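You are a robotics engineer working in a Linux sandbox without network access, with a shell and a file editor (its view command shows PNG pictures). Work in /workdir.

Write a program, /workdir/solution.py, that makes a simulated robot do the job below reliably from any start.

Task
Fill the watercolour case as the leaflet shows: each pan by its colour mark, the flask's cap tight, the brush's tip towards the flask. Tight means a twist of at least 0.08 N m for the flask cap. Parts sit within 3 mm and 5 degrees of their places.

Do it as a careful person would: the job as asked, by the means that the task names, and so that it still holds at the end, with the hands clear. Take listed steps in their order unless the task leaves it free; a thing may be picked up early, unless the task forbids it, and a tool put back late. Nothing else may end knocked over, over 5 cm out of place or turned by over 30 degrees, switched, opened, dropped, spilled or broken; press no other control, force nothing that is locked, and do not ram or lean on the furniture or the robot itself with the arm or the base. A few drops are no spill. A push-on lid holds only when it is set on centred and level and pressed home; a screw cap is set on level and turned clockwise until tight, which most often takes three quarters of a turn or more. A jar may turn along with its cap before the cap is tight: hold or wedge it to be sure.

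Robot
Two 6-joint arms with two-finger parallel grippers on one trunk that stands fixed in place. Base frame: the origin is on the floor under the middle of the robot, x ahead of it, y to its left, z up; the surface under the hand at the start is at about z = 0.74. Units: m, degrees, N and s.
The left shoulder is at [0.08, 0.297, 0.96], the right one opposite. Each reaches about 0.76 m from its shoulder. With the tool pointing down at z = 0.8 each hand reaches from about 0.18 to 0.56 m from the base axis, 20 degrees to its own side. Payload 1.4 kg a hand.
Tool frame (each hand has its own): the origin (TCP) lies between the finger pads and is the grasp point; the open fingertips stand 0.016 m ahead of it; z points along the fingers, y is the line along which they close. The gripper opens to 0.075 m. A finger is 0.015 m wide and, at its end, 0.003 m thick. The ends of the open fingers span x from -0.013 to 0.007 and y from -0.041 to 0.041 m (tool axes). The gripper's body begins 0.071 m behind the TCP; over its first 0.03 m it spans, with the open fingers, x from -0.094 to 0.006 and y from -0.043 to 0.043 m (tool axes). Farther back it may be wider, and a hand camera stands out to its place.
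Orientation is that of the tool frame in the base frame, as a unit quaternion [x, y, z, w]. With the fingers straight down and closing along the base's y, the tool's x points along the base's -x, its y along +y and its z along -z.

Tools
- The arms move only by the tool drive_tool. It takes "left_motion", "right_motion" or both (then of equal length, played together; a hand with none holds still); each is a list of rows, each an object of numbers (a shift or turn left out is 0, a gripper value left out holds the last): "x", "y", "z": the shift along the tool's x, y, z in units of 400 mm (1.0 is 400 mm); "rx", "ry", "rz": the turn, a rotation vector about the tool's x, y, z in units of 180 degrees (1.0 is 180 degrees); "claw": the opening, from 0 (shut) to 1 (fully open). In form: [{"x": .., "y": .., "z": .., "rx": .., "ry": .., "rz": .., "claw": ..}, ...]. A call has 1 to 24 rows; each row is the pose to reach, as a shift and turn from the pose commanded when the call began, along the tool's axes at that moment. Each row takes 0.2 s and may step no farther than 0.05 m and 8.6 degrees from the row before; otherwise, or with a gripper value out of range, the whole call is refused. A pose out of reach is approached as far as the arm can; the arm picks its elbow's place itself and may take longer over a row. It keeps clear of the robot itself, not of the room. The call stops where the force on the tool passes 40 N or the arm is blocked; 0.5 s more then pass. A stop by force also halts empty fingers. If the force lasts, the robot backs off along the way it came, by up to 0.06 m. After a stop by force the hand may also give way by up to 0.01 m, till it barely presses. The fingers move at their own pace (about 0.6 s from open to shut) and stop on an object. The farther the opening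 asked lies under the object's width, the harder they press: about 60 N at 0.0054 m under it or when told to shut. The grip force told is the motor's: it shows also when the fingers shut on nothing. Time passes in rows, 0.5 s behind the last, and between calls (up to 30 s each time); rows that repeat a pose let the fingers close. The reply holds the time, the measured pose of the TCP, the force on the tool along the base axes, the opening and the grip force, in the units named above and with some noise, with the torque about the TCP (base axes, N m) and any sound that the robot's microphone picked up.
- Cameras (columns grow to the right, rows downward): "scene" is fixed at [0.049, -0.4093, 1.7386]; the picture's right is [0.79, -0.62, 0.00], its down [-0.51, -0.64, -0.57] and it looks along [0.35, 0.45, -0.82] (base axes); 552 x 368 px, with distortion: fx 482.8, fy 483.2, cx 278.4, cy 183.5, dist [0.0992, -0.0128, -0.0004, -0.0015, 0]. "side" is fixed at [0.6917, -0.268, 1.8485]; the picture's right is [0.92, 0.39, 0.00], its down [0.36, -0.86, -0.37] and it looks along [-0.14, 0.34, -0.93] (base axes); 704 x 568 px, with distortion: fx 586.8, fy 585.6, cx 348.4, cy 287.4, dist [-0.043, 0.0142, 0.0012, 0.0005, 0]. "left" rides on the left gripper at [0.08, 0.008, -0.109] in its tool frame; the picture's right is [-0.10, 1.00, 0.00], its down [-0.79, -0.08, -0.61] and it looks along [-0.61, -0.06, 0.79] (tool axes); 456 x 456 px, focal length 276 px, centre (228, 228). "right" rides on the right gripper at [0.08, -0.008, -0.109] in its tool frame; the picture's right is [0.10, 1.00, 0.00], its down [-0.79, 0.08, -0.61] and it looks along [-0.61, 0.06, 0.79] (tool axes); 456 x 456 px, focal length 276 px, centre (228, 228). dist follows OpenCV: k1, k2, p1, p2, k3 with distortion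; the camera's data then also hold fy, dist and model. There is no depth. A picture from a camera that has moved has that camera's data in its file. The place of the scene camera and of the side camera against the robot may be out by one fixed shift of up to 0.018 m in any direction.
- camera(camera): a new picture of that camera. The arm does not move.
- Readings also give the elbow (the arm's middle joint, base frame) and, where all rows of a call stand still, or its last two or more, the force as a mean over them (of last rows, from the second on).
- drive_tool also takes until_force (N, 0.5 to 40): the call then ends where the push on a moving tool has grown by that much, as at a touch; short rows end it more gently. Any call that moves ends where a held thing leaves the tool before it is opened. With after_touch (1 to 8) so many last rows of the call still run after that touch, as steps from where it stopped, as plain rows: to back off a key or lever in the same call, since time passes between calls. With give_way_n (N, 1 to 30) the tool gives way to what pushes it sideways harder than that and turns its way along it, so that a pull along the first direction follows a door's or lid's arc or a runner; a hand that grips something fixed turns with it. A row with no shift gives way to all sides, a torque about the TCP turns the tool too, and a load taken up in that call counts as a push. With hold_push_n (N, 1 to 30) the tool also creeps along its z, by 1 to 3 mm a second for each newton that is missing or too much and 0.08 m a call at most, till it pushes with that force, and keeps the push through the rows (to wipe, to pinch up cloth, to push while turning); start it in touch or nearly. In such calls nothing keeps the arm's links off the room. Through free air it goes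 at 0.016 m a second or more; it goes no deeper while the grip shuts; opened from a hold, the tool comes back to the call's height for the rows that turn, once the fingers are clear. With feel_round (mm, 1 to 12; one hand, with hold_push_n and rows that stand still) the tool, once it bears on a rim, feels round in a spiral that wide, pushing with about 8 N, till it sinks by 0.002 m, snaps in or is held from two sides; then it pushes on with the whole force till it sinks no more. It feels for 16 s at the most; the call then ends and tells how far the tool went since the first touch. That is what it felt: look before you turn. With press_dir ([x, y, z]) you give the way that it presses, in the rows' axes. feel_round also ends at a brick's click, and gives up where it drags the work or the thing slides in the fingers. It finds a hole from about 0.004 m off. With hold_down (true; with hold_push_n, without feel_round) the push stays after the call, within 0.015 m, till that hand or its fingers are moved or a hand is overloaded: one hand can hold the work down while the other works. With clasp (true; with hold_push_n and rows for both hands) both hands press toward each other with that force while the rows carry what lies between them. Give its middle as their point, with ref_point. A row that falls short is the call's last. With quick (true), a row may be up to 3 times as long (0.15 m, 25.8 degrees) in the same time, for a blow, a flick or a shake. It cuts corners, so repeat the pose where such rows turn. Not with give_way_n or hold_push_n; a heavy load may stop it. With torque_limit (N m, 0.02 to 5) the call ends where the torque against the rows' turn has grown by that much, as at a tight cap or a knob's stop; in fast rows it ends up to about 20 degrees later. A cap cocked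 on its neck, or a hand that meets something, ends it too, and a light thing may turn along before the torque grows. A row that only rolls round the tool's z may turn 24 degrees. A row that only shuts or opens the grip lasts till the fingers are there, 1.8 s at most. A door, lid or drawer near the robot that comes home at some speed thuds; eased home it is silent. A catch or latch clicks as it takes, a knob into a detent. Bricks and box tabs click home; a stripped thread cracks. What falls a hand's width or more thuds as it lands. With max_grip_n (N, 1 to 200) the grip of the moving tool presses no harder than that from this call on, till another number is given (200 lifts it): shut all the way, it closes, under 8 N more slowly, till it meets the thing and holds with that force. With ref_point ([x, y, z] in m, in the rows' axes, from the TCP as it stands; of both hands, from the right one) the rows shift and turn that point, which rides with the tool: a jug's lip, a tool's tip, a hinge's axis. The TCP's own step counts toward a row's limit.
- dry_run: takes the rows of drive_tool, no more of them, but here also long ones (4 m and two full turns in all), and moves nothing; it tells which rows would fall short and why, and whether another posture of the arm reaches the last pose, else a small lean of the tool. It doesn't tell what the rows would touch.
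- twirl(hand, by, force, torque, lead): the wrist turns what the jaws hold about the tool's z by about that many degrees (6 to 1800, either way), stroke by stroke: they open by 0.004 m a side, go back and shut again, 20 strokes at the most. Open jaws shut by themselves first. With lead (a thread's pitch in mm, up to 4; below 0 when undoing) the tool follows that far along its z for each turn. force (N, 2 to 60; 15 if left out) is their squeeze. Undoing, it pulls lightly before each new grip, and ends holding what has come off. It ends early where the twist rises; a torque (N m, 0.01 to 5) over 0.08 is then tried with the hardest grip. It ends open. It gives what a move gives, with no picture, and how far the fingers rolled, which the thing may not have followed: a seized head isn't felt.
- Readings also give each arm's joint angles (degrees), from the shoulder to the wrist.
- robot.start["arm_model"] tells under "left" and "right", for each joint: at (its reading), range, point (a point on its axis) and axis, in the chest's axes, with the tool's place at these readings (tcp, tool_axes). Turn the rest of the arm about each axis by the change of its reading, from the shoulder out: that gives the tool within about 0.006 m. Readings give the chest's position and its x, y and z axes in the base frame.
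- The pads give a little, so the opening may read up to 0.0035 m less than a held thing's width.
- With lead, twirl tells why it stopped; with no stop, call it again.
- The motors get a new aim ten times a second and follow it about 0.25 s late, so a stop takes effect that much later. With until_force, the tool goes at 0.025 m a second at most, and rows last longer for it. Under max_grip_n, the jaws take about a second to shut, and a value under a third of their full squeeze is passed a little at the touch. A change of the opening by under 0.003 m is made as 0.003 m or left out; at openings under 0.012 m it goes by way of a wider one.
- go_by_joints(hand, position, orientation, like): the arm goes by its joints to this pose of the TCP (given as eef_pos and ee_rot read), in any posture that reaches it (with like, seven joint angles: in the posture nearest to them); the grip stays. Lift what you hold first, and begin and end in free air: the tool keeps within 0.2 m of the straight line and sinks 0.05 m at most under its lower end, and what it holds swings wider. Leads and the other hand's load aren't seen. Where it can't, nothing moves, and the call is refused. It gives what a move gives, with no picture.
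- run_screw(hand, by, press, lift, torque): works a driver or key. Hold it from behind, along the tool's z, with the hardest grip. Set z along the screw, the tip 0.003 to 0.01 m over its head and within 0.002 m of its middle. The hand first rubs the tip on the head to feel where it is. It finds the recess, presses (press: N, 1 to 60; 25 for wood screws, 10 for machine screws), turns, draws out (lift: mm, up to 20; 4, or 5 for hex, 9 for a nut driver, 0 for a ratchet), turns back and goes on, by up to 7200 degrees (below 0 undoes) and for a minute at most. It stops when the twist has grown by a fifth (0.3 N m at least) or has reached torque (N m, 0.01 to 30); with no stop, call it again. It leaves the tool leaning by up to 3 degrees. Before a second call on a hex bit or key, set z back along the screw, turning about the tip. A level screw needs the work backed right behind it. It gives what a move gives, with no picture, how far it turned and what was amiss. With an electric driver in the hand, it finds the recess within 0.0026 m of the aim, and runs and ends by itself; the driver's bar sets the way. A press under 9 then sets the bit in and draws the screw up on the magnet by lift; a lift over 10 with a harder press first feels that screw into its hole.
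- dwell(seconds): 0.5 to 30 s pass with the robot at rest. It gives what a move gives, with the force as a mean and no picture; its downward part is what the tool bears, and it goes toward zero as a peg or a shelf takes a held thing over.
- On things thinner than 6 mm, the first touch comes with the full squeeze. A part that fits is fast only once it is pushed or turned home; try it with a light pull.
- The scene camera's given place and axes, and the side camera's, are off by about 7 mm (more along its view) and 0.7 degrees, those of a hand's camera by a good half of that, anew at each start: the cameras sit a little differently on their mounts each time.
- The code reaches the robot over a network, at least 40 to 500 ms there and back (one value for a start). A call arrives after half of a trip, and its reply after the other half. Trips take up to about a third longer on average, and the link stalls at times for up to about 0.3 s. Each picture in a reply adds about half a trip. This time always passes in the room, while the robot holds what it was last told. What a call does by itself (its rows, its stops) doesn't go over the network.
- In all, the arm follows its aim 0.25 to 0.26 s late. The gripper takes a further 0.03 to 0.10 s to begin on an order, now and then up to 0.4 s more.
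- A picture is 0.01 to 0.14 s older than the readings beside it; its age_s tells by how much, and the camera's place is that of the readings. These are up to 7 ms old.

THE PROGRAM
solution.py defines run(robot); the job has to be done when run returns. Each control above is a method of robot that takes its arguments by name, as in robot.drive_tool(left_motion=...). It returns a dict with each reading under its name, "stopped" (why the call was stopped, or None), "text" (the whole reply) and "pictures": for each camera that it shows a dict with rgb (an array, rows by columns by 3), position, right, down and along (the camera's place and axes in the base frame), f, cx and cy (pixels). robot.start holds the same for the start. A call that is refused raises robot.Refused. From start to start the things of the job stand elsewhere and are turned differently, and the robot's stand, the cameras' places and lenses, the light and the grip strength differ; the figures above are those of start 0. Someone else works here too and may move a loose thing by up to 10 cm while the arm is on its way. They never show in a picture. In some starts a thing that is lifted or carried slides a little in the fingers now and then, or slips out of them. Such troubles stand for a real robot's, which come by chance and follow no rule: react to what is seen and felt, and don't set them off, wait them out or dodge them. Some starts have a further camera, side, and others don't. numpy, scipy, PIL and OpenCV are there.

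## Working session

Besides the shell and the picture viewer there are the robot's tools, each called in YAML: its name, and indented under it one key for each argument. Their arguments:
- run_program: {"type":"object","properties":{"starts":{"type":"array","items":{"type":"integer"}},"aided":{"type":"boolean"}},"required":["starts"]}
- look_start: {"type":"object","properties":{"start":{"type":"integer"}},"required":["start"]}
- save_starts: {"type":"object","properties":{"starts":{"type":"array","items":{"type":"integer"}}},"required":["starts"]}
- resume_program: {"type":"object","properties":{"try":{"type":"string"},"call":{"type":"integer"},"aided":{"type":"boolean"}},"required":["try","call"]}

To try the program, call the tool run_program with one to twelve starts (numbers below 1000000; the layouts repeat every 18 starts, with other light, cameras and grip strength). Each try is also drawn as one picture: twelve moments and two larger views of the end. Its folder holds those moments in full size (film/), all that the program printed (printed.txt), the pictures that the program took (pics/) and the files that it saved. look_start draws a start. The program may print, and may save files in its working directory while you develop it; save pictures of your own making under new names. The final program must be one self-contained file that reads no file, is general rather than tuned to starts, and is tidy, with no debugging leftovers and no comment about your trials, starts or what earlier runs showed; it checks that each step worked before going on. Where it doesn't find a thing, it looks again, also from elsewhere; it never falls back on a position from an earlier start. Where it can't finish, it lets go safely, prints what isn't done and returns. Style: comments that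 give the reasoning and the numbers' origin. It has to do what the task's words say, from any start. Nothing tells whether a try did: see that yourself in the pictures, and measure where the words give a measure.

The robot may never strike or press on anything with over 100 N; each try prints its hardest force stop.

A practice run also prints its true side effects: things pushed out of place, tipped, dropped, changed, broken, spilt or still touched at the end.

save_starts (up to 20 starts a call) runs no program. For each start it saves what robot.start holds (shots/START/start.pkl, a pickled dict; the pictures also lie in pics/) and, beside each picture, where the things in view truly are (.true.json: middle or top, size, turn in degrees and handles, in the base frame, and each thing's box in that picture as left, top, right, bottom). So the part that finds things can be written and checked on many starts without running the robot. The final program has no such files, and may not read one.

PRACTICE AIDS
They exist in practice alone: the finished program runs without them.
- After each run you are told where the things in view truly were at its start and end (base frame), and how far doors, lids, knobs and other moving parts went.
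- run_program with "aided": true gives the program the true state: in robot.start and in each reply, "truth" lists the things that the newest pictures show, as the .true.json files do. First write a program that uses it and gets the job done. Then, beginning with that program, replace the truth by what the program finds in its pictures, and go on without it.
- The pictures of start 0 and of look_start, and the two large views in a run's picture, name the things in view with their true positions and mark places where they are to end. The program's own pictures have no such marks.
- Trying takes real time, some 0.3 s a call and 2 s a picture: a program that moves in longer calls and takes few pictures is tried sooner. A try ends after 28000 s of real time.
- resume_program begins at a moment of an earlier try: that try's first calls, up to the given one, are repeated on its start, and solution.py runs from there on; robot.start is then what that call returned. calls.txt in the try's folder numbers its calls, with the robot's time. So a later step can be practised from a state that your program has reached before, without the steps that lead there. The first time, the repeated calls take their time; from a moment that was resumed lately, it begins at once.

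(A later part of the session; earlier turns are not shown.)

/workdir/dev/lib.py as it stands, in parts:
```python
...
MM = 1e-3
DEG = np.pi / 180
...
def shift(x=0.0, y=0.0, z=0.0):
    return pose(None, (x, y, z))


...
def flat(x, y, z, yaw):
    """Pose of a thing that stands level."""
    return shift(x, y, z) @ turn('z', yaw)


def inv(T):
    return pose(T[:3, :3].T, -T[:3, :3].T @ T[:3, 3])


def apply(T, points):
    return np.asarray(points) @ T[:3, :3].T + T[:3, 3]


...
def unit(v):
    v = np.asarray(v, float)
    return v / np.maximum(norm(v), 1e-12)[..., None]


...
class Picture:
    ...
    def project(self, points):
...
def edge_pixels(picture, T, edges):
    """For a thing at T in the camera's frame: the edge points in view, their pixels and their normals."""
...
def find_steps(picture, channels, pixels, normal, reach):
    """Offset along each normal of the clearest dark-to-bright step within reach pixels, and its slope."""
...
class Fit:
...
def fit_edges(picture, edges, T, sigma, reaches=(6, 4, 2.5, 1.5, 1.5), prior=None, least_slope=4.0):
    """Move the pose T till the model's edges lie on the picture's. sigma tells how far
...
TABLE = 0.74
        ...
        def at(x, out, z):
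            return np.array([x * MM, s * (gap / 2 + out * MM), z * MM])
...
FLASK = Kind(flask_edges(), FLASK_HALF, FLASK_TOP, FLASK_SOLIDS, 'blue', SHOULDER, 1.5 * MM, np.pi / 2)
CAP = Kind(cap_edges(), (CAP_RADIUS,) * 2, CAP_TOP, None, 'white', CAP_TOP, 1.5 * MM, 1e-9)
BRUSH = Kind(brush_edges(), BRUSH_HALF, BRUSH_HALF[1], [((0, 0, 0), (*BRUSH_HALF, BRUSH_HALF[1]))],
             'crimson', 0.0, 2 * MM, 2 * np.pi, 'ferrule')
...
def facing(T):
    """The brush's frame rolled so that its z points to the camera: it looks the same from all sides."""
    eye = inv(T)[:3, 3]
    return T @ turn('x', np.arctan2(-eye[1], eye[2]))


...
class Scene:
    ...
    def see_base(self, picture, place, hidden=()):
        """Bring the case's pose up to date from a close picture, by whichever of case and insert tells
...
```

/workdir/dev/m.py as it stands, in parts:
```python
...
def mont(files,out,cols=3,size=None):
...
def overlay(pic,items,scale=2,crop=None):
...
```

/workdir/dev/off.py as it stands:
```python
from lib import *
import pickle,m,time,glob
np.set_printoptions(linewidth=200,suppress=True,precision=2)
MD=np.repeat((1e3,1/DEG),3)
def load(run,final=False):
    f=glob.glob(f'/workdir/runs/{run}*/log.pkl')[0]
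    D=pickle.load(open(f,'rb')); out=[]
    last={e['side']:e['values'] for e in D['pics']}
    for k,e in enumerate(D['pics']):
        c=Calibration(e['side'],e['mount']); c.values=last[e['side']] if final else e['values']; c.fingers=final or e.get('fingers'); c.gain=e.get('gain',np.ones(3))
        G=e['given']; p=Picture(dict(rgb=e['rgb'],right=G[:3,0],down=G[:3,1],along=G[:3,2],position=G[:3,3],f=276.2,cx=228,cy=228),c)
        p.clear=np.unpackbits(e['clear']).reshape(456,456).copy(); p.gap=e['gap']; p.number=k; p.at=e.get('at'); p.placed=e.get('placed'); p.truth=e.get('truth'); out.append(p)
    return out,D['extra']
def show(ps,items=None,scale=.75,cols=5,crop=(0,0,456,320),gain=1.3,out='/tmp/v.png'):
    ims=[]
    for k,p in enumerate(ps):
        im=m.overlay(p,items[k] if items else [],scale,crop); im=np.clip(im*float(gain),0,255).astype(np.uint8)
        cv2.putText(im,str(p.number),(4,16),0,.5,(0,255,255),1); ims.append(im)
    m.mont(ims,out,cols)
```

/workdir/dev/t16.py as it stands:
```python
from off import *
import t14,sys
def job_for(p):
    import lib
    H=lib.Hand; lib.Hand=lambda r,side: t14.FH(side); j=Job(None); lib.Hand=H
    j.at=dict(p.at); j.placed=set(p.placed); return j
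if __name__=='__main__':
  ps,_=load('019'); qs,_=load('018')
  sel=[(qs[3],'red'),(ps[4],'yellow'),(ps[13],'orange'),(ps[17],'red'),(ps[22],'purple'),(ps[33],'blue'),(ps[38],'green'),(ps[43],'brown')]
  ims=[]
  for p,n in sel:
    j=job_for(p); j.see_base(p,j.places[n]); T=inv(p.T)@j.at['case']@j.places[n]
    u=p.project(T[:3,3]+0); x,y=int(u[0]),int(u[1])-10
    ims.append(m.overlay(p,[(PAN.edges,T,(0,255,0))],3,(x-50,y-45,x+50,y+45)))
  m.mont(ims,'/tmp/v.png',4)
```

```bash
cd /workdir; cut -c1-190 runs/020*/printed.txt | head -150
```

```text
 157 margin 37.52522766664532
 159 margin 37.51623489745716
 161 > achieve flask
 161  > install flask
 161   > pick flask 
 163     see p2 flask 20.0m 209.4m = True (544.8,-114.1,-0.3,-18.1)true(551,-118,0,71,t0)
 164     settle right (542.0,-113.2,34.7,-18.1) = 1.2m [ 0.2 -0.8  0.9]
 165     close_on <flask right w32 lean15 c0.8 gap31.3> = True 
 167     see_held <flask right w32 lean15 c0.8 gap31.3> p3 = fit58/0.87 [ 0.6 -0.2 -0.3  0.4  2.2  0.2]
 167   < pick = <flask right w32 lean15 c0.8 gap31.3> 
 167   > put_in <flask right w32 lean15 c0.8 gap31.3>
 168     carry <flask right w32 lean15 c0.8 gap31.3> (484.1,-24.0,41.5,40.1) = True 
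 169     see_held <flask right w32 lean15 c0.8 gap31.3> p4 = fit52/0.78 [ 0.2 -0.1 -0.3 -0.1  0.2 -0.1]
 169     see_base p4 (88.0,30.0,-727.6,90.0) = True (411.0,27.2,-1.5,-49.0)true(419,24,0,-50,t0)
 171     see_held <flask right w32 lean15 c0.8 gap31.3> p5 = fit53/0.79 [-0.   0.   0.  -0.   0.   0.1]
 171     see_base p5 (88.0,30.0,-727.6,90.0) = True (410.6,27.5,-0.3,-49.0)true(419,24,0,-50,t0)
 171     aim <flask right w32 lean15 c0.8 gap31.3> (88.0,30.0,-727.6,90.0) 29.5m = True 
 175     settle right (488.9,-19.9,65.3,8.9) = 1.4m [ 0.2 -0.4  1.3]
 178     tip_in <flask right w32 lean15 c0.8 gap31.3> (491.0,-19.3,12.1,41.0) = True [-0.5 -1.   1.7 -0.5 -0.6 -0.3]
 181     see_base p6 (88.0,30.0,-727.6,0.0) = True (411.9,26.7,-0.7,-49.1)true(419,24,0,-50,t0)
 181     sits p6 flask = True fit63/0.84 [-0.3 -0.5  1.2  0.4  0.3 -0.2] true(498,-24,12,129,t0)
 181   < put_in = True 
 181  < install = True 
 181 < achieve = True 
 181 CHECKPOINT flask
 181 > achieve brush
 181  > install brush
 181   > pick brush 
 184     see p7 brush 20.0m 209.4m = False (638.4,-133.3,14.5,-52.5)true(641,-135,12,-53,t0)
 184     see p7 brush 130.0m 3141.6m = False (638.4,-133.3,14.5,-52.5)true(641,-135,12,-53,t0)
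 184    > search right brush
 186      see p8 brush 160.0m 3141.6m = True (639.1,-129.3,12.4,-52.2)true(641,-135,12,-53,t0)
 186    < search = True 
 191     settle right (662.8,-167.9,20.9,91.6) = 9.1m [-0.7  1.2  9. ]
 192     close_on <brush right w10 lean31 c2.1 gap8.4> = True 
 194     see_held <brush right w10 lean31 c2.1 gap8.4> p9 = fit23/0.56 [ 3.3 -0.1  1.6 -0.  -1.8 -0.3]
 194   < pick = <brush right w10 lean31 c2.1 gap8.4> 
 194   > put_in <brush right w10 lean31 c2.1 gap8.4>
 195     carry <brush right w10 lean31 c2.1 gap8.4> (356.7,1.8,48.3,-49.1) = True 
 196     see_held <brush right w10 lean31 c2.1 gap8.4> p10 = fit27/0.71 [ 3.2 -0.1 -0.4  0.1  3.4 -0.2]
 196     see_base p10 (-17.2,-58.0,-715.0,0.0) = True (411.5,27.0,-1.3,-49.1)true(419,24,0,-50,t0)
 198     see_held <brush right w10 lean31 c2.1 gap8.4> p11 = fit26/0.68 [ 0.1  0.  -0.1  0.  -0.1  0. ]
 198     see_base p11 (-17.2,-58.0,-715.0,0.0) = True (412.1,26.5,-1.3,-49.2)true(419,24,0,-50,t0)
 198     aim <brush right w10 lean31 c2.1 gap8.4> (-17.2,-58.0,-715.0,0.0) 24.0m = True 
 202     settle right (395.5,-44.0,33.0,-48.8) 1.0m = 2.3m [-1.1 -0.5 -1.9]
 203     lower <brush right w10 lean31 c2.1 gap8.4> (356.9,1.7,23.7,-49.2) = True [ 0.  -0.6  3.6 -0.2  0.1 -0. ]
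 206     see_base p12 (-17.2,-58.0,-715.0,0.0) = True (411.7,27.2,-0.6,-49.1)true(419,24,0,-50,t0)
 206     sits p12 brush = False fit10/0.26 [ 0.  -0.1 -0.1 -0.   0.   0. ] true(366,-4,17,-50,t36)
 208     see_base p13 (-17.2,-58.0,-715.0,0.0) = True (410.1,27.0,0.2,-48.9)true(419,24,0,-50,t0)
 208     sits p13 brush = False fit32/0.44 [ 0.8 -0.3 -0.3 -0.  -0.2  0.4] true(366,-4,17,-50,t36)
 208   < put_in = False 
 208  < install = False 
 208  > install brush
 208   > pick brush 
 210     see p14 brush 20.0m 209.4m = True (359.4,-1.8,20.1,-49.1)true(366,-4,17,-50,t36)
 211     settle right (350.2,8.8,29.1,0.0) = 1.5m [-1.4 -0.3 -0.2]
 212     close_on <brush right w10 lean0 c0.0 gap8.9> = True 
 214     see_held <brush right w10 lean0 c0.0 gap8.9> p15 = fit30/0.86 [ 1.5  0.7 -0.5  0.   0.5  0. ]
 214   < pick = <brush right w10 lean0 c0.0 gap8.9> 
 214   > put_in <brush right w10 lean0 c0.0 gap8.9>
 215     carry <brush right w10 lean0 c0.0 gap8.9> (355.1,1.8,49.2,-48.9) = True 
 216     see_held <brush right w10 lean0 c0.0 gap8.9> p16 = fit30/0.86 [ 0.   0.   0.   0.  -0.1 -0. ]
 216     see_base p16 (-17.2,-58.0,-715.0,0.0) = True (411.1,27.1,-0.1,-49.0)true(418,24,0,-50,t0)
 216     aim <brush right w10 lean0 c0.0 gap8.9> (-17.2,-58.0,-715.0,0.0) 24.0m = True 
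 217     settle right (348.0,12.4,42.7,114.2) 1.0m = 1.0m [ 0.2 -0.7 -0.6]
 218     lower <brush right w10 lean0 c0.0 gap8.9> (356.1,2.0,24.9,-49.0) = True [ 0.2 -1.1 -3.5 -0.1  0.   0. ]
 221     see_base p17 (-17.2,-58.0,-715.0,0.0) = True (412.5,26.2,1.6,-49.0)true(418,24,0,-50,t0)
 221     sits p17 brush = False fit39/0.54 [ 1.4 -0.1 -0.2 -0.   0.  -0.1] true(365,-3,19,-50,t4)
 223     see_base p18 (-17.2,-58.0,-715.0,0.0) = True (411.7,25.2,0.2,-49.1)true(418,24,0,-50,t0)
 223     sits p18 brush = False fit46/0.64 [ 1.2 -0.2 -0.8 -0.  -0.7  0.4] true(365,-3,19,-50,t4)
 223   < put_in = False 
 223  < install = False 
 223  > install brush
 223   > pick brush 
 225     see p19 brush 20.0m 209.4m = True (357.8,-0.7,19.6,-49.0)true(365,-3,19,-50,t4)
 226     settle right (355.2,2.3,28.6,0.0) = 0.9m [-0.8  0.2  0.4]
 227     close_on <brush right w10 lean0 c0.0 gap8.6> = True 
 229     see_held <brush right w10 lean0 c0.0 gap8.6> p20 = fit26/0.87 [ 2.5  0.8 -2.1  0.1 -1.1 -0.1]
 229   < pick = <brush right w10 lean0 c0.0 gap8.6> 
 229   > put_in <brush right w10 lean0 c0.0 gap8.6>
 230     carry <brush right w10 lean0 c0.0 gap8.6> (356.6,0.3,49.2,-49.1) = True 
 231     see_held <brush right w10 lean0 c0.0 gap8.6> p21 = fit26/0.87 [-0.  -0.  -0.1 -0.  -0.  -0. ]
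 231     see_base p21 (-17.2,-58.0,-715.0,0.0) = True (411.7,26.5,0.1,-48.9)true(418,24,0,-50,t0)
 231     aim <brush right w10 lean0 c0.0 gap8.6> (-17.2,-58.0,-715.0,0.0) 24.0m = True 
 234     settle right (355.7,3.6,41.1,137.9) 1.0m = 0.3m [-0.1 -0.2 -0.2]
 235     lower <brush right w10 lean0 c0.0 gap8.6> (356.7,1.3,25.1,-48.9) = True [ 0.3 -1.1 -3.   0.1  0.1 -0.1]
 238     see_base p22 (-17.2,-58.0,-715.0,0.0) = True (412.3,26.6,1.1,-48.9)true(418,24,0,-50,t0)
 238     sits p22 brush = False fit27/0.38 [ 0.4 -0.  -0.2  0.  -0.2 -0.5] true(366,-4,19,-50,t5)
 240     see_base p23 (-17.2,-58.0,-715.0,0.0) = True (411.5,25.7,0.1,-49.1)true(418,24,0,-50,t0)
 240     sits p23 brush = False fit30/0.42 [ 0.5 -0.3 -0.3 -0.  -0.2  0.3] true(366,-4,19,-50,t5)
 240   < put_in = False 
 240  < install = False 
 240  > install brush
 240   > pick brush 
 243     see p24 brush 20.0m 209.4m = True (352.0,-6.3,22.0,-50.5)true(366,-4,19,-50,t5)
 245     settle left (355.8,-11.0,31.0,0.0) = 0.6m [ 0.4  0.5 -0. ]
 246     close_on <brush left w10 lean0 c0.0 gap8.9> = True 
 248     see_held <brush left w10 lean0 c0.0 gap8.9> p25 = fit42/0.95 [ 0.8  0.6  0.6  0.   2.4 -0.7]
 248   < pick = <brush left w10 lean0 c0.0 gap8.9> 
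 248   > put_in <brush left w10 lean0 c0.0 gap8.9>
 249     carry <brush left w10 lean0 c0.0 gap8.9> (356.4,0.7,49.1,-49.1) = True 
 250     see_held <brush left w10 lean0 c0.0 gap8.9> p26 = fit43/0.98 [-0.  -0.  -0.1 -0.  -0.3  0.1]
 250     see_base p26 (-17.2,-58.0,-715.0,0.0) = True (405.0,24.2,-1.7,-49.7)true(418,24,0,-50,t0)
 252     see_held <brush left w10 lean0 c0.0 gap8.9> p27 = fit37/0.84 [-0.  -0.1 -0.2 -0.  -0.4 -0. ]
 252     see_base p27 (-17.2,-58.0,-715.0,0.0) = True (404.1,22.2,0.2,-49.9)true(418,24,0,-50,t0)
 252     aim <brush left w10 lean0 c0.0 gap8.9> (-17.2,-58.0,-715.0,0.0) 24.0m = True 
 253     settle left (353.5,-7.3,42.5,-50.0) 1.0m = 0.4m [ 0.3 -0.2 -0.1]
 254     lower <brush left w10 lean0 c0.0 gap8.9> (348.7,-2.1,25.2,-49.9) = True [ 0.2  0.4 -3.1  0.1 -0.2 -0.1]
 257     see_base p28 (-17.2,-58.0,-715.0,0.0) = True (403.8,23.2,0.5,-49.9)true(418,24,0,-50,t0)
 257     sits p28 brush = False fit46/0.64 [-0.1  0.  -0.8 -0.   1.1 -0.7] true(364,0,19,-50,t1)
 259     see_base p29 (-17.2,-58.0,-715.0,0.0) = True (404.3,23.1,-0.5,-49.8)true(418,24,0,-50,t0)
 259     sits p29 brush = False fit48/0.67 [-0.2 -0.  -0.6 -0.   0.8 -0.7] true(364,0,19,-50,t1)
 259   < put_in = False 
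 259  < install = False 
 259  > install brush
 259   > pick brush 
 264     see p30 brush 20.0m 209.4m = False (348.7,-2.1,25.2,-49.9)true(364,0,19,-50,t1)
 264     see p30 brush 130.0m 3141.6m = False (348.7,-2.1,25.2,-49.9)true(364,0,19,-50,t1)
 264    > search right brush
 266      see p31 brush 160.0m 3141.6m = True (357.7,0.5,22.5,-49.1)true(364,0,19,-50,t1)
 266    < search = True 
 272     settle right (361.7,-4.0,31.5,0.0) = 2.3m [ 0.4 -0.7  2.2]
 273     close_on <brush right w10 lean0 c0.0 gap8.4> = True 
 275     see_held <brush right w10 lean0 c0.0 gap8.4> p32 = None [ 0. -0.  0.  0.  0.  0.]
 275   < pick = <brush right w10 lean0 c0.0 gap8.4> 
 275   > put_in <brush right w10 lean0 c0.0 gap8.4>
 276     carry <brush right w10 lean0 c0.0 gap8.4> (348.9,-1.2,48.5,-49.8) = True 
 277     see_held <brush right w10 lean0 c0.0 gap8.4> p33 = None [ 0. -0.  0.  0.  0.  0.]
 277     see_base p33 (-17.2,-58.0,-715.0,0.0) = True (414.1,28.3,-0.3,-49.2)true(421,26,0,-50,t0)
 279     see_held <brush right w10 lean0 c0.0 gap8.4> p34 = None [ 0. -0.  0.  0.  0.  0.]
 279     see_base p34 (-17.2,-58.0,-715.0,0.0) = True (415.6,27.0,-0.0,-49.4)true(421,26,0,-50,t0)
 279     aim <brush right w10 lean0 c0.0 gap8.4> (-17.2,-58.0,-715.0,0.0) 24.0m = True 
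 283     settle right (365.4,-3.5,43.3,130.6) 1.0m = 0.8m [ 0.6  0.3 -0.5]
 284     lower <brush right w10 lean0 c0.0 gap8.4> (360.4,2.2,25.0,-49.4) = True [-0.8 -1.1 -4.2 -0.1 -0.1  0. ]
 287     see_base p35 (-17.2,-58.0,-715.0,0.0) = True (414.9,28.3,1.1,-49.2)true(421,26,0,-50,t0)
 287     sits p35 brush = False fit24/0.41 [-0.   0.4 -0.  -0.   0.  -0.2] true(362,6,19,-50,t0)
 289     see_base p36 (-17.2,-58.0,-715.0,0.0) = True (414.3,27.4,0.1,-49.3)true(421,26,0,-50,t0)
 289     sits p36 brush = False fit29/0.40 [-0.2  0.1 -0.1  0.   0.   0.5] true(362,6,19,-50,t0)
 289   < put_in = False 
 289  < install = False 
 289  > install brush
 289   > pick brush 
 291     see p37 brush 20.0m 209.4m = True (354.4,8.9,20.2,-49.1)true(362,6,19,-50,t0)
 293     settle right (345.2,19.5,29.2,0.0) = 1.5m [-0.3 -1.4  0.1]
 294     close_on <brush right w10 lean0 c0.0 gap8.9> = True 
 296     see_held <brush right w10 lean0 c0.0 gap8.9> p38 = fit28/0.85 [ 3.   0.7 -0.7  0.   0.4 -0.2]
 296   < pick = <brush right w10 lean0 c0.0 gap8.9> 
 296   > put_in <brush right w10 lean0 c0.0 gap8.9>
 297     carry <brush right w10 lean0 c0.0 gap8.9> (359.1,2.7,49.1,-49.3) = True 
 298     see_held <brush right w10 lean0 c0.0 gap8.9> p39 = fit28/0.85 [ 0.   0.   0.  -0.  -0.1  0. ]
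```

```bash
cd /workdir; cut -c1-190 runs/020*/printed.txt | sed -n 158,190p; cd dev; cat > t18.py <<'EOF'
from off import *
ps,_=load('020')
show([ps[k] for k in (0,1)],scale=1.4,cols=2,gain=.8,out='/tmp/a.png')
show([ps[k] for k in (7,9,11,12,13,18,29,36)],scale=.85,cols=4,gain=1)
EOF
python t18.py
```

```text
 307     sits p41 brush = False fit29/0.40 [ 0.   0.3 -0.1 -0.  -0.1  0.7] true(368,-1,18,-50,t18)
 307   < put_in = False 
 307  < install = False 
 307 < achieve = False 
 307 CHECKPOINT brush
 307 > achieve cap
 307  > set_aside cap
 307   > pick cap 
 309     see p42 cap 20.0m 209.4m = True (614.7,-254.1,0.3,-4.6)true(622,-259,0,102,t0)
 313     settle right (610.9,-253.8,20.9,-4.6) = 1.4m [ 0.8  0.2 -1.1]
 314     close_on <cap right w29 lean20 c4.2 gap27.0> = True 
 316     see_held <cap right w29 lean20 c4.2 gap27.0> p43 = fit25/0.93 [-0.7 -0.3  0.5  0.  -0.1  0. ]
 316   < pick = <cap right w29 lean20 c4.2 gap27.0> 
 317    carry <cap right w29 lean20 c4.2 gap27.0> (530.0,-280.0,20.0,0.0) = True 
 320  < set_aside = True 
 320  > install cap
 320   > pick cap 
 322     see p44 cap 20.0m 209.4m = True (532.7,-278.7,-0.2,-8.2)true(536,-282,0,106,t0)
 323     settle right (532.7,-278.7,19.3,0.0) = 1.1m [-1.1  0.3  0.1]
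 324     close_on <cap right w29 lean0 c3.2 gap27.8> = True 
 326     see_held <cap right w29 lean0 c3.2 gap27.8> p45 = fit28/1.00 [-0.1 -0.6 -0.1  1.9 -0.2 -0. ]
 326   < pick = <cap right w29 lean0 c3.2 gap27.8> 
 326   > put_in <cap right w29 lean0 c3.2 gap27.8>
 329     carry <cap right w29 lean0 c3.2 gap27.8> (494.5,-20.1,78.3,-139.3) = True 
 330     see_held <cap right w29 lean0 c3.2 gap27.8> p46 = fit25/0.89 [-0.1  1.2  0.5 -1.6  0.1 -0. ]
 330     see_base p46 (88.0,30.0,-689.6,-90.0) = True (414.8,28.0,-0.4,-49.0)true(421,26,0,-50,t0)
 330     aim <cap right w29 lean0 c3.2 gap27.8> (88.0,30.0,-689.6,-90.0) 28.0m = True 
 331     settle right (495.6,-18.7,81.9,87.2) 1.0m = 1.0m [-0.6 -0.2 -0.8]
 332     lower <cap right w29 lean0 c3.2 gap27.8> (495.2,-18.8,50.0,-139.0) = False [ 0.3 -0.3 11.2  0.8  0.3  0.2]
 334     see_held <cap right w29 lean0 c3.2 gap27.8> p47 = fit23/0.82 [ 0.1 -0.  -0.2  0.1 -0.1  0. ]
 334     see_base p47 (88.0,30.0,-689.6,-90.0) = True (416.1,26.0,-0.1,-49.4)true(421,26,0,-50,t0)
 334     aim <cap right w29 lean0 c3.2 gap27.8> (88.0,30.0,-689.6,-90.0) 28.0m = True 
 338     settle right (496.5,-21.2,82.1,56.7) 1.0m = 1.0m [ 0.9  0.3 -0.4]
```

View /tmp/a.png

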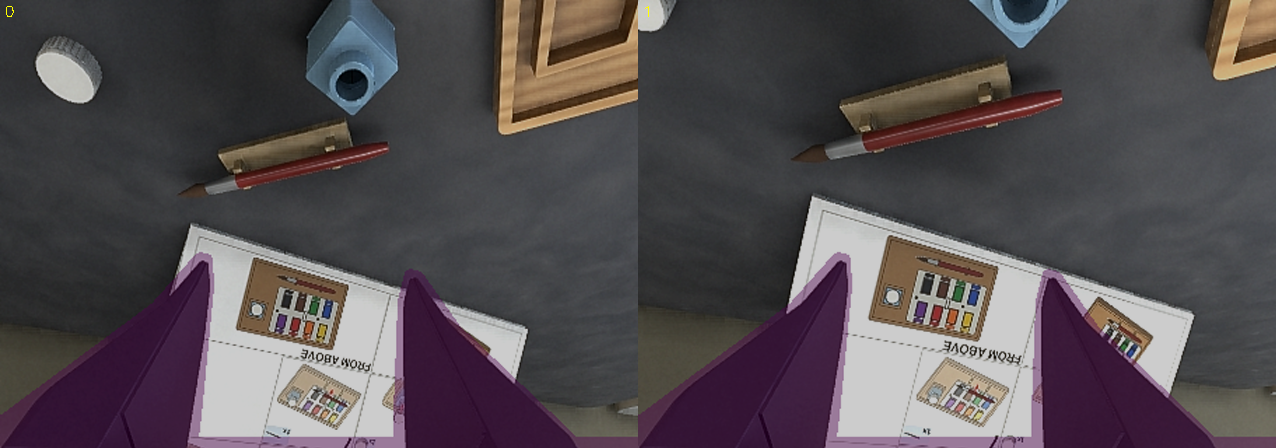

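View /tmp/v.png

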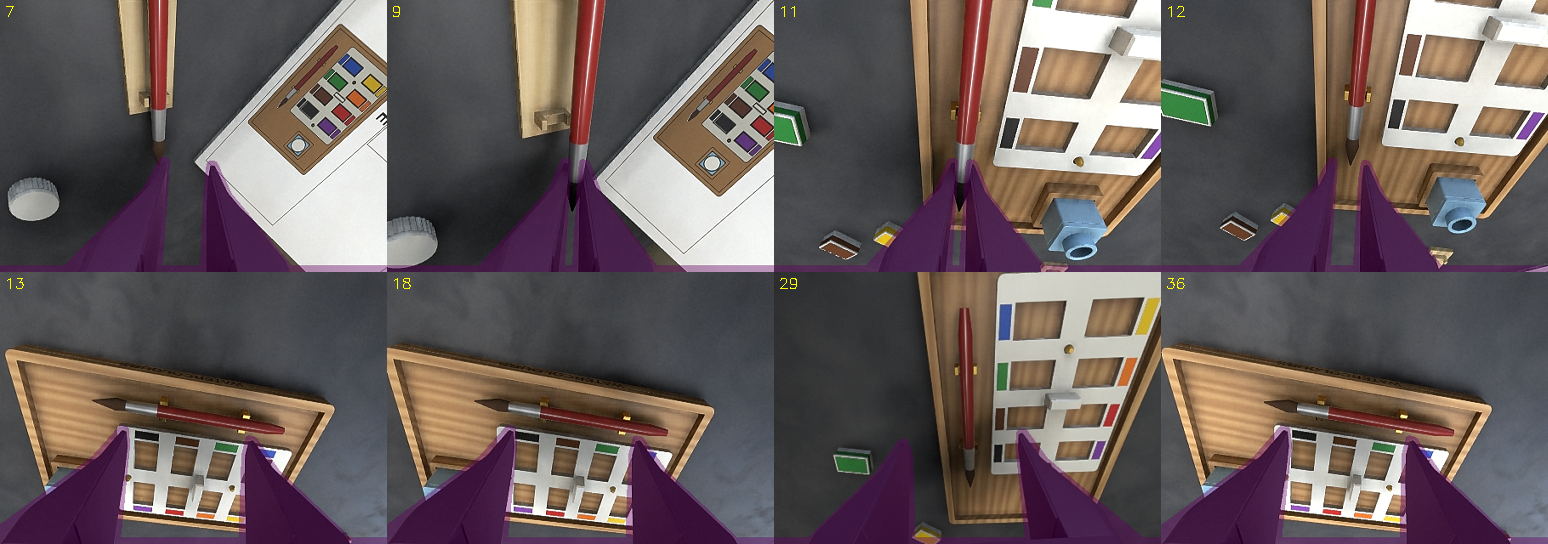

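```bash
cd /workdir/dev; cat > t18.py <<'EOF'
from t16 import *
ps,_=load('020')
ims=[]
for k in (45,46,47,48,49,50):
    p=ps[k]; it=[]
    if k<49:
        it=[(CAP.edges,inv(p.T)@ps[k+1].at['cap'] if 0 else inv(p.T)@p.at['cap'],(0,0,255))]
        if k>45:
            j=job_for(p); j.see_base(p,j.places['cap']); it.append((FLASK.edges,inv(p.T)@j.at['flask'],(0,255,0)))
    ims.append(m.overlay(p,it,3,(160,100,320,260) if k<50 else (150,40,310,200)))
m.mont(ims,'/tmp/v.png',3)
p=ps[9]; im=cv2.resize(p.raw[40:240,300:456,::-1],None,fx=5,fy=5,interpolation=cv2.INTER_CUBIC); cv2.imwrite('/tmp/a.png',im)
EOF
python t18.py
```

```text
(no output)
```

View /tmp/v.png

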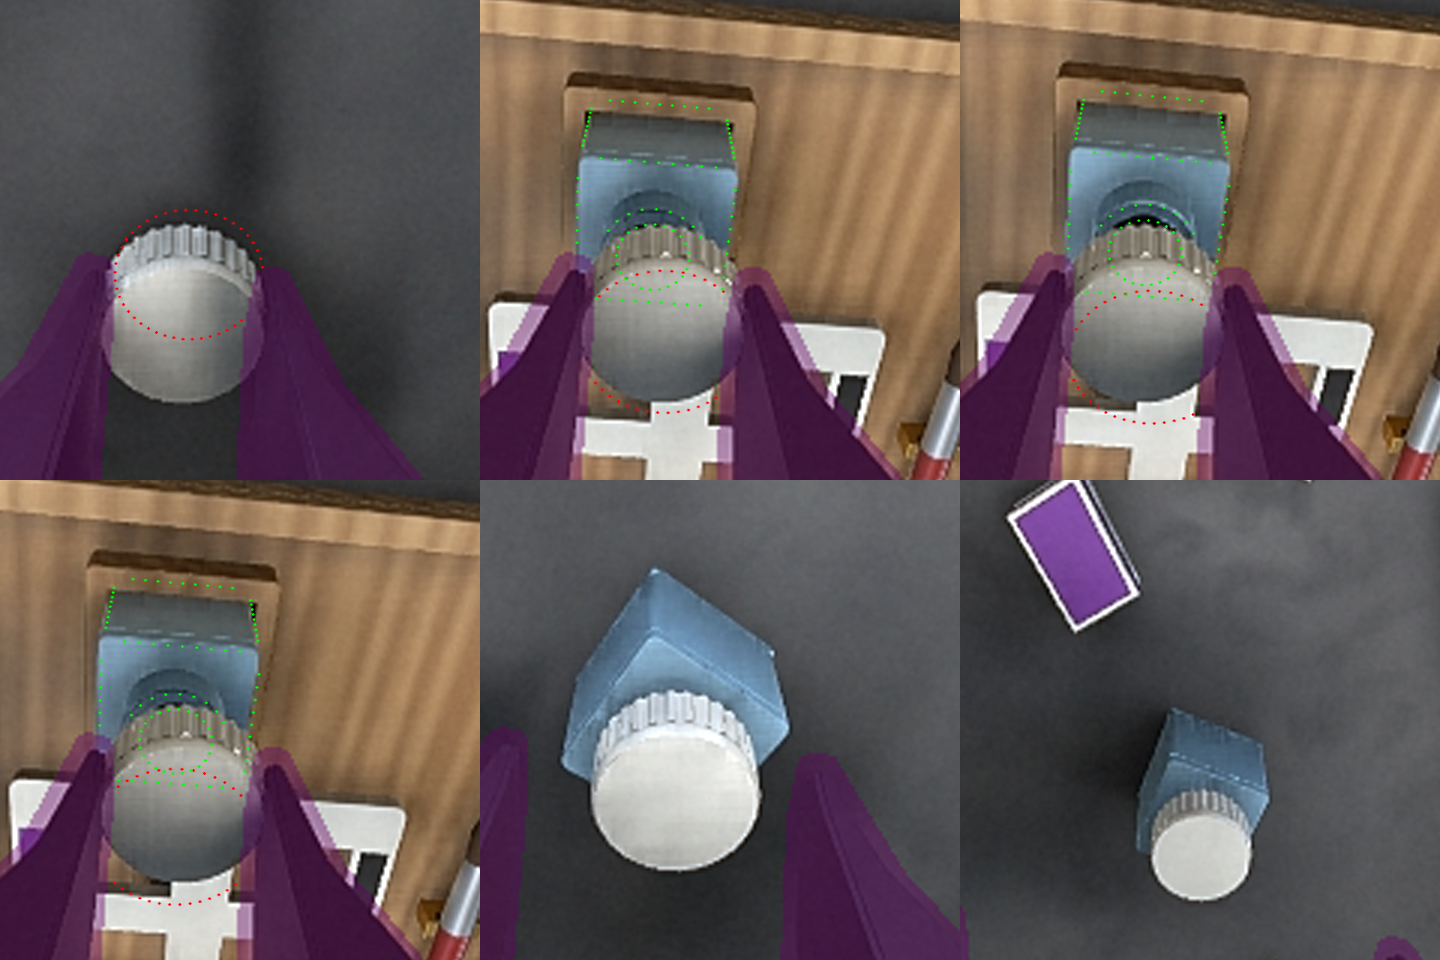

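View /tmp/a.png

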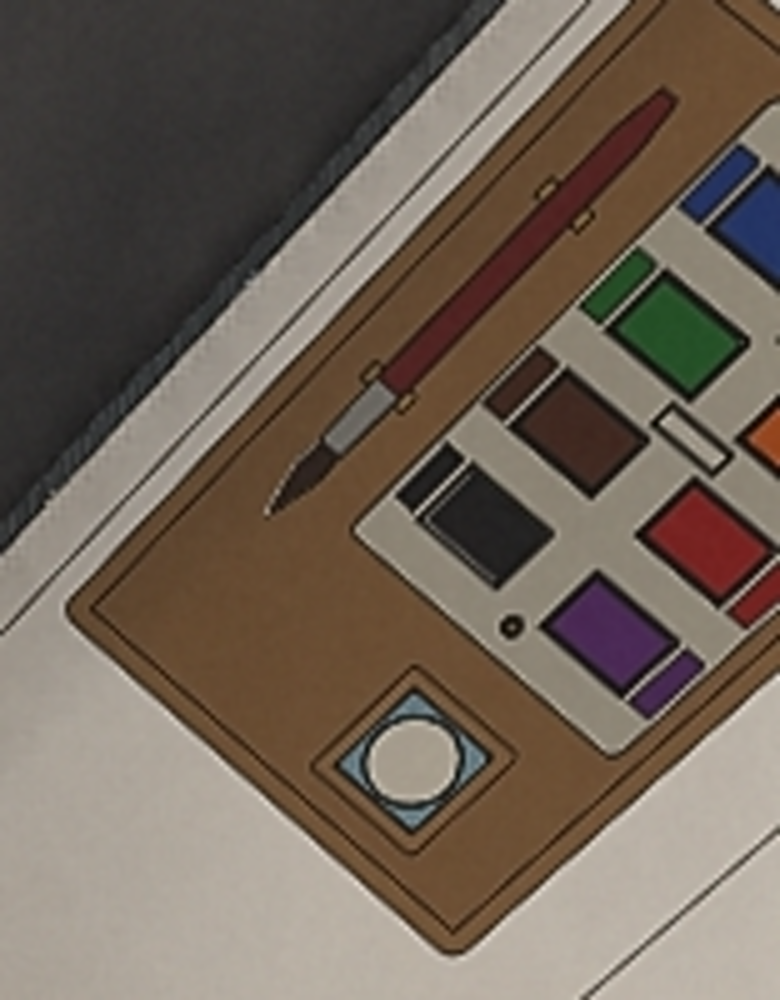

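```bash
cd /workdir/dev; cat > t19.py <<'EOF'
from t16 import *
ps,_=load('020')
def tr(p,n):
    t=p.truth; t=t['things'] if isinstance(t,dict) else t; return [x for x in t if x['name'].endswith(n)][0]
def offs(p,E,T):
    i,px,n=edge_pixels(p,T,E); o,s=find_steps(p,E.channels[i],px,n,2.5); z=apply(T,E.points[i])[:,2]
    return {str(k):(round(float(np.median((o*z/276*1e3)[(E.parts[i]==k)&(s>4)])),2),int(((E.parts[i]==k)&(s>4)).sum()),int((E.parts[i]==k).sum())) for k in sorted(set(E.parts[i]))}
ims=[]
for k in (12,13,14,17,18,19,22,23,24,28,29,31,35,36,37,40,41):
    p=ps[k]; j=job_for(p)
    if not j.see_base(p,j.places['brush']): continue
    b,c=tr(p,'brush'),tr(p,'case')
    rel=apply(inv(flat(*c['centre'][:2],TABLE,c['yaw']*DEG)),np.array(b['centre']))
    T=facing(inv(p.T)@j.at['case']@shift(rel[0],-.058,.024))
    f=fit_edges(p,BRUSH.edges,T,np.array([3*MM,1*MM,.05*MM,.01,.001,.01]),(4,2.5,1.5,1.5))
    W=inv(j.at['case'])@p.T@f.T
    print(k,'true',rel*1e3,'fit',W[:3,3]*1e3,f.count,round(f.share,2),offs(p,BRUSH.edges,f.T))
    if k in (12,18,29,36): ims.append(m.overlay(p,[(BRUSH.edges,f.T,(0,255,0))],2.5,(100,0,360,260) if k in (12,29) else (90,130,350,210)))
m.mont(ims[::2],'/tmp/v.png',2); m.mont(ims[1::2],'/tmp/a.png',2); m.mont(['/tmp/v.png','/tmp/a.png'],'/tmp/v.png',1)
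im=cv2.imread('/tmp/v.png'); cv2.imwrite('/tmp/v.png',im[:860])
EOF
python t19.py 2>/dev/null
```

```text
12 true [-12.62 -58.6   24.  ] fit [-12.31 -58.15  23.99] 20 0.5 {'ferrule': (0.34, 16, 16), 'handle': (0.11, 24, 24)}
13 true [-12.62 -58.6   24.  ] fit [-13.29 -58.43  23.77] 44 0.61 {'end': (0.19, 4, 4), 'ferrule': (-0.36, 16, 16), 'handle': (0.18, 52, 52)}
14 true [-12.62 -58.6   24.  ] fit [-12.4  -58.48  24.01] 52 0.72 {'end': (-1.16, 4, 4), 'ferrule': (0.48, 16, 16), 'handle': (0.29, 52, 52)}
17 true [-13.38 -57.96  24.  ] fit [-15.04 -58.58  24.01] 52 0.72 {'end': (-1.16, 2, 4), 'ferrule': (0.46, 16, 16), 'handle': (0.34, 52, 52)}
18 true [-13.38 -57.96  24.  ] fit [-15.05 -58.54  23.74] 45 0.62 {'end': (-0.49, 4, 4), 'ferrule': (0.47, 16, 16), 'handle': (0.17, 52, 52)}
19 true [-13.38 -57.96  24.  ] fit [-14.94 -58.72  24.01] 50 0.69 {'end': (-1.5, 3, 4), 'ferrule': (0.49, 16, 16), 'handle': (0.33, 52, 52)}
22 true [-11.98 -57.83  24.  ] fit [-12.78 -58.52  24.01] 50 0.69 {'end': (-0.96, 2, 4), 'ferrule': (0.42, 16, 16), 'handle': (0.36, 52, 52)}
23 true [-11.98 -57.83  24.  ] fit [-13.44 -58.51  23.73] 45 0.62 {'end': (0.1, 4, 4), 'ferrule': (-0.29, 16, 16), 'handle': (0.22, 52, 52)}
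24 true [-11.98 -57.83  24.  ] fit [-12.59 -57.91  23.98] 42 0.58 {'end': (1.09, 4, 4), 'ferrule': (0.6, 16, 16), 'handle': (0.29, 52, 52)}
28 true [-16.33 -56.79  24.  ] fit [-17.32 -58.07  24.  ] 48 0.67 {'end': (1.19, 2, 4), 'ferrule': (0.29, 16, 16), 'handle': (0.26, 52, 52)}
29 true [-16.33 -56.79  24.  ] fit [-17.23 -58.06  23.99] 48 0.67 {'end': (1.35, 4, 4), 'ferrule': (0.17, 16, 16), 'handle': (0.2, 52, 52)}
31 true [-16.33 -56.79  24.  ] fit [-17.27 -57.84  24.04] 51 0.71 {'end': (0.11, 4, 4), 'ferrule': (0.51, 16, 16), 'handle': (0.15, 52, 52)}
35 true [-22.6  -58.05  24.  ] fit [-24.01 -57.58  24.  ] 43 0.73 {'end': (-0.18, 4, 4), 'ferrule': (-0.28, 16, 16), 'handle': (0.09, 39, 39)}
36 true [-22.6  -58.05  24.  ] fit [-24.15 -58.15  23.91] 43 0.6 {'end': (0.08, 4, 4), 'ferrule': (-0.31, 16, 16), 'handle': (0.28, 52, 52)}
37 true [-22.6  -58.05  24.  ] fit [-23.41 -58.34  24.01] 46 0.64 {'end': (-0.51, 4, 4), 'ferrule': (0.44, 16, 16), 'handle': (0.29, 52, 52)}
40 true [-13.38 -57.96  24.  ] fit [-13.63 -57.76  23.99] 44 0.61 {'end': (-1.03, 3, 4), 'ferrule': (0.45, 16, 16), 'handle': (0.25, 51, 51)}
41 true [-13.38 -57.96  24.  ] fit [-13.74 -58.13  23.94] 45 0.62 {'end': (-0.33, 4, 4), 'ferrule': (0.39, 16, 16), 'handle': (0.12, 52, 52)}
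```

View /tmp/v.png

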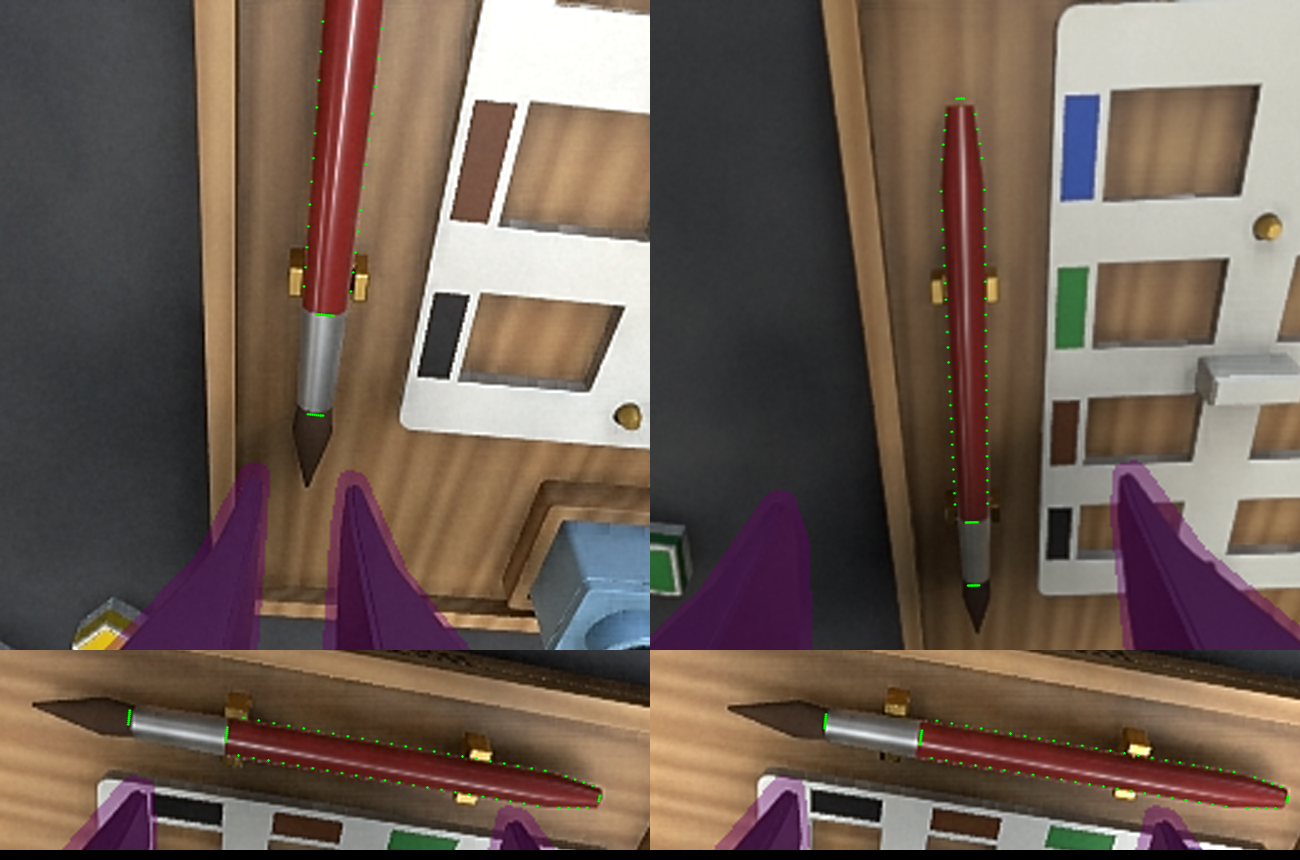

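```bash
cd /workdir/dev; cat > t19.py <<'EOF'
from t16 import *
ps,_=load('020')
def tr(p,n):
    t=p.truth; t=t['things'] if isinstance(t,dict) else t; return [x for x in t if x['name'].endswith(n)][0]
E=BRUSH.edges; acc={}
for k in (7,8,12,13,14,17,18,19,22,23,24,28,29,31,35,36,37,40,41):
    p=ps[k]; j=job_for(p)
    if k>8:
        if not j.see_base(p,j.places['brush']): continue
        b,c=tr(p,'brush'),tr(p,'case')
        rel=apply(inv(flat(*c['centre'][:2],TABLE,c['yaw']*DEG)),np.array(b['centre']))
        T=facing(inv(p.T)@j.at['case']@shift(rel[0],-.058,.024)); sx=.01*MM
    else: T=facing(inv(p.T)@flat(.638,-.131,TABLE+.017,-52.2*DEG)); sx=3*MM
    f=fit_edges(p,BRUSH.edges,T,np.array([sx,3*MM,.01*MM,.01,.001,.01]),(6,4,2.5,1.5,1.5))
    i,px,n=edge_pixels(p,f.T,E); o,s=find_steps(p,E.channels[i],px,n,3)
    # mm per pixel along the bright direction
    b=unit(E.bright[i]); g=((p.project(apply(f.T,E.points[i]+b*1e-4))-px)*n).sum(1)/.1
    o=o/g; x=E.points[i,0]*1e3; h=E.parts[i]=='handle'
    def med(msk): return f'{np.median(o[msk&(s>4)]):5.2f}' if (msk&(s>4)).any() else '   - '
    print(k,'handle',*[med(h&(x>a)&(x<=b)) for a,b in ((-78,-71),(-71,-64),(-64,-40),(-40,-15),(-15,10),(10,29))],'| hend',med(~h&(abs(x-28.5)<1)),'fend',med(~h&(abs(x-53.5)<1)),'end',med(~h&(x<-70)), 'eye',inv(f.T)[:3,3]*1e3)
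EOF
python t19.py
```

```text
7 handle    -     -     -   0.02  0.32  0.35 | hend -0.01 fend  1.19 end    -  eye [-46.65   0.69 142.08]
8 handle  0.18  0.45  0.39  0.18  0.44 -0.00 | hend -0.07 fend  0.69 end  1.61 eye [-54.74   1.41 286.13]
12 handle    -     -     -   0.24  0.22  0.14 | hend -0.32 fend  0.42 end    -  eye [-37.81   0.3  145.22]
13 handle  0.07  0.22  0.16  0.18  0.39  0.21 | hend -0.13 fend  0.76 end -0.44 eye [ 14.37   0.6  192.5 ]
14 handle -0.03  0.17  0.35  0.50  0.31  0.14 | hend -0.22 fend  0.62 end -1.31 eye [ 60.84   0.57 160.96]
17 handle -0.24 -0.10  0.42  0.48  0.23  0.15 | hend  1.55 fend    -  end -3.14 eye [ 62.69   0.33 156.41]
18 handle -0.07  0.04  0.19  0.04  0.35  0.25 | hend  1.66 fend    -  end -2.16 eye [ 12.57   0.66 191.51]
19 handle -0.21  0.09  0.18  0.49  0.33  0.11 | hend  1.53 fend    -  end -3.43 eye [ 70.8    0.99 163.34]
22 handle -0.14  0.16  0.34  0.69  0.39  0.20 | hend  0.79 fend    -  end -2.13 eye [ 71.24   1.28 157.58]
23 handle  0.05  0.25  0.07  0.32  0.37  0.19 | hend  0.81 fend  1.53 end -1.34 eye [ 11.83   0.62 192.29]
24 handle  0.11  0.23  0.25  0.32  0.41  0.65 | hend  0.62 fend  1.55 end  0.25 eye [-82.15  -0.   171.64]
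28 handle  0.04  0.20  0.26  0.14  0.41  0.58 | hend  0.98 fend  1.74 end  0.09 eye [-74.13  -0.58 166.36]
29 handle  0.07  0.22  0.30  0.17  0.33  0.72 | hend  0.87 fend  1.57 end  0.22 eye [-88.66  -0.56 179.47]
31 handle  0.00  0.22  0.29  0.07  0.38  0.01 | hend  0.98 fend  1.73 end -0.82 eye [ 11.56  -0.07 269.41]
35 handle -0.24 -0.04  0.15  0.10  0.13  0.30 | hend  0.80 fend  1.39 end -1.68 eye [ 92.03  -0.63 157.57]
36 handle  0.01  0.21  0.28  0.09  0.36  0.36 | hend  0.80 fend  1.62 end -1.44 eye [ 22.53   0.3  192.66]
37 handle -0.10 -0.02  0.39  0.46  0.38  0.25 | hend  0.81 fend    -  end -1.36 eye [ 72.97   0.66 164.12]
40 handle -0.02  0.18  0.13  0.53  0.37  0.04 | hend  0.25 fend  0.99 end -1.66 eye [ 66.48   0.36 155.97]
41 handle  0.11  0.29  0.06  0.08  0.46 -0.01 | hend  0.31 fend  1.22 end -0.72 eye [ 13.74   0.27 193.02]
```

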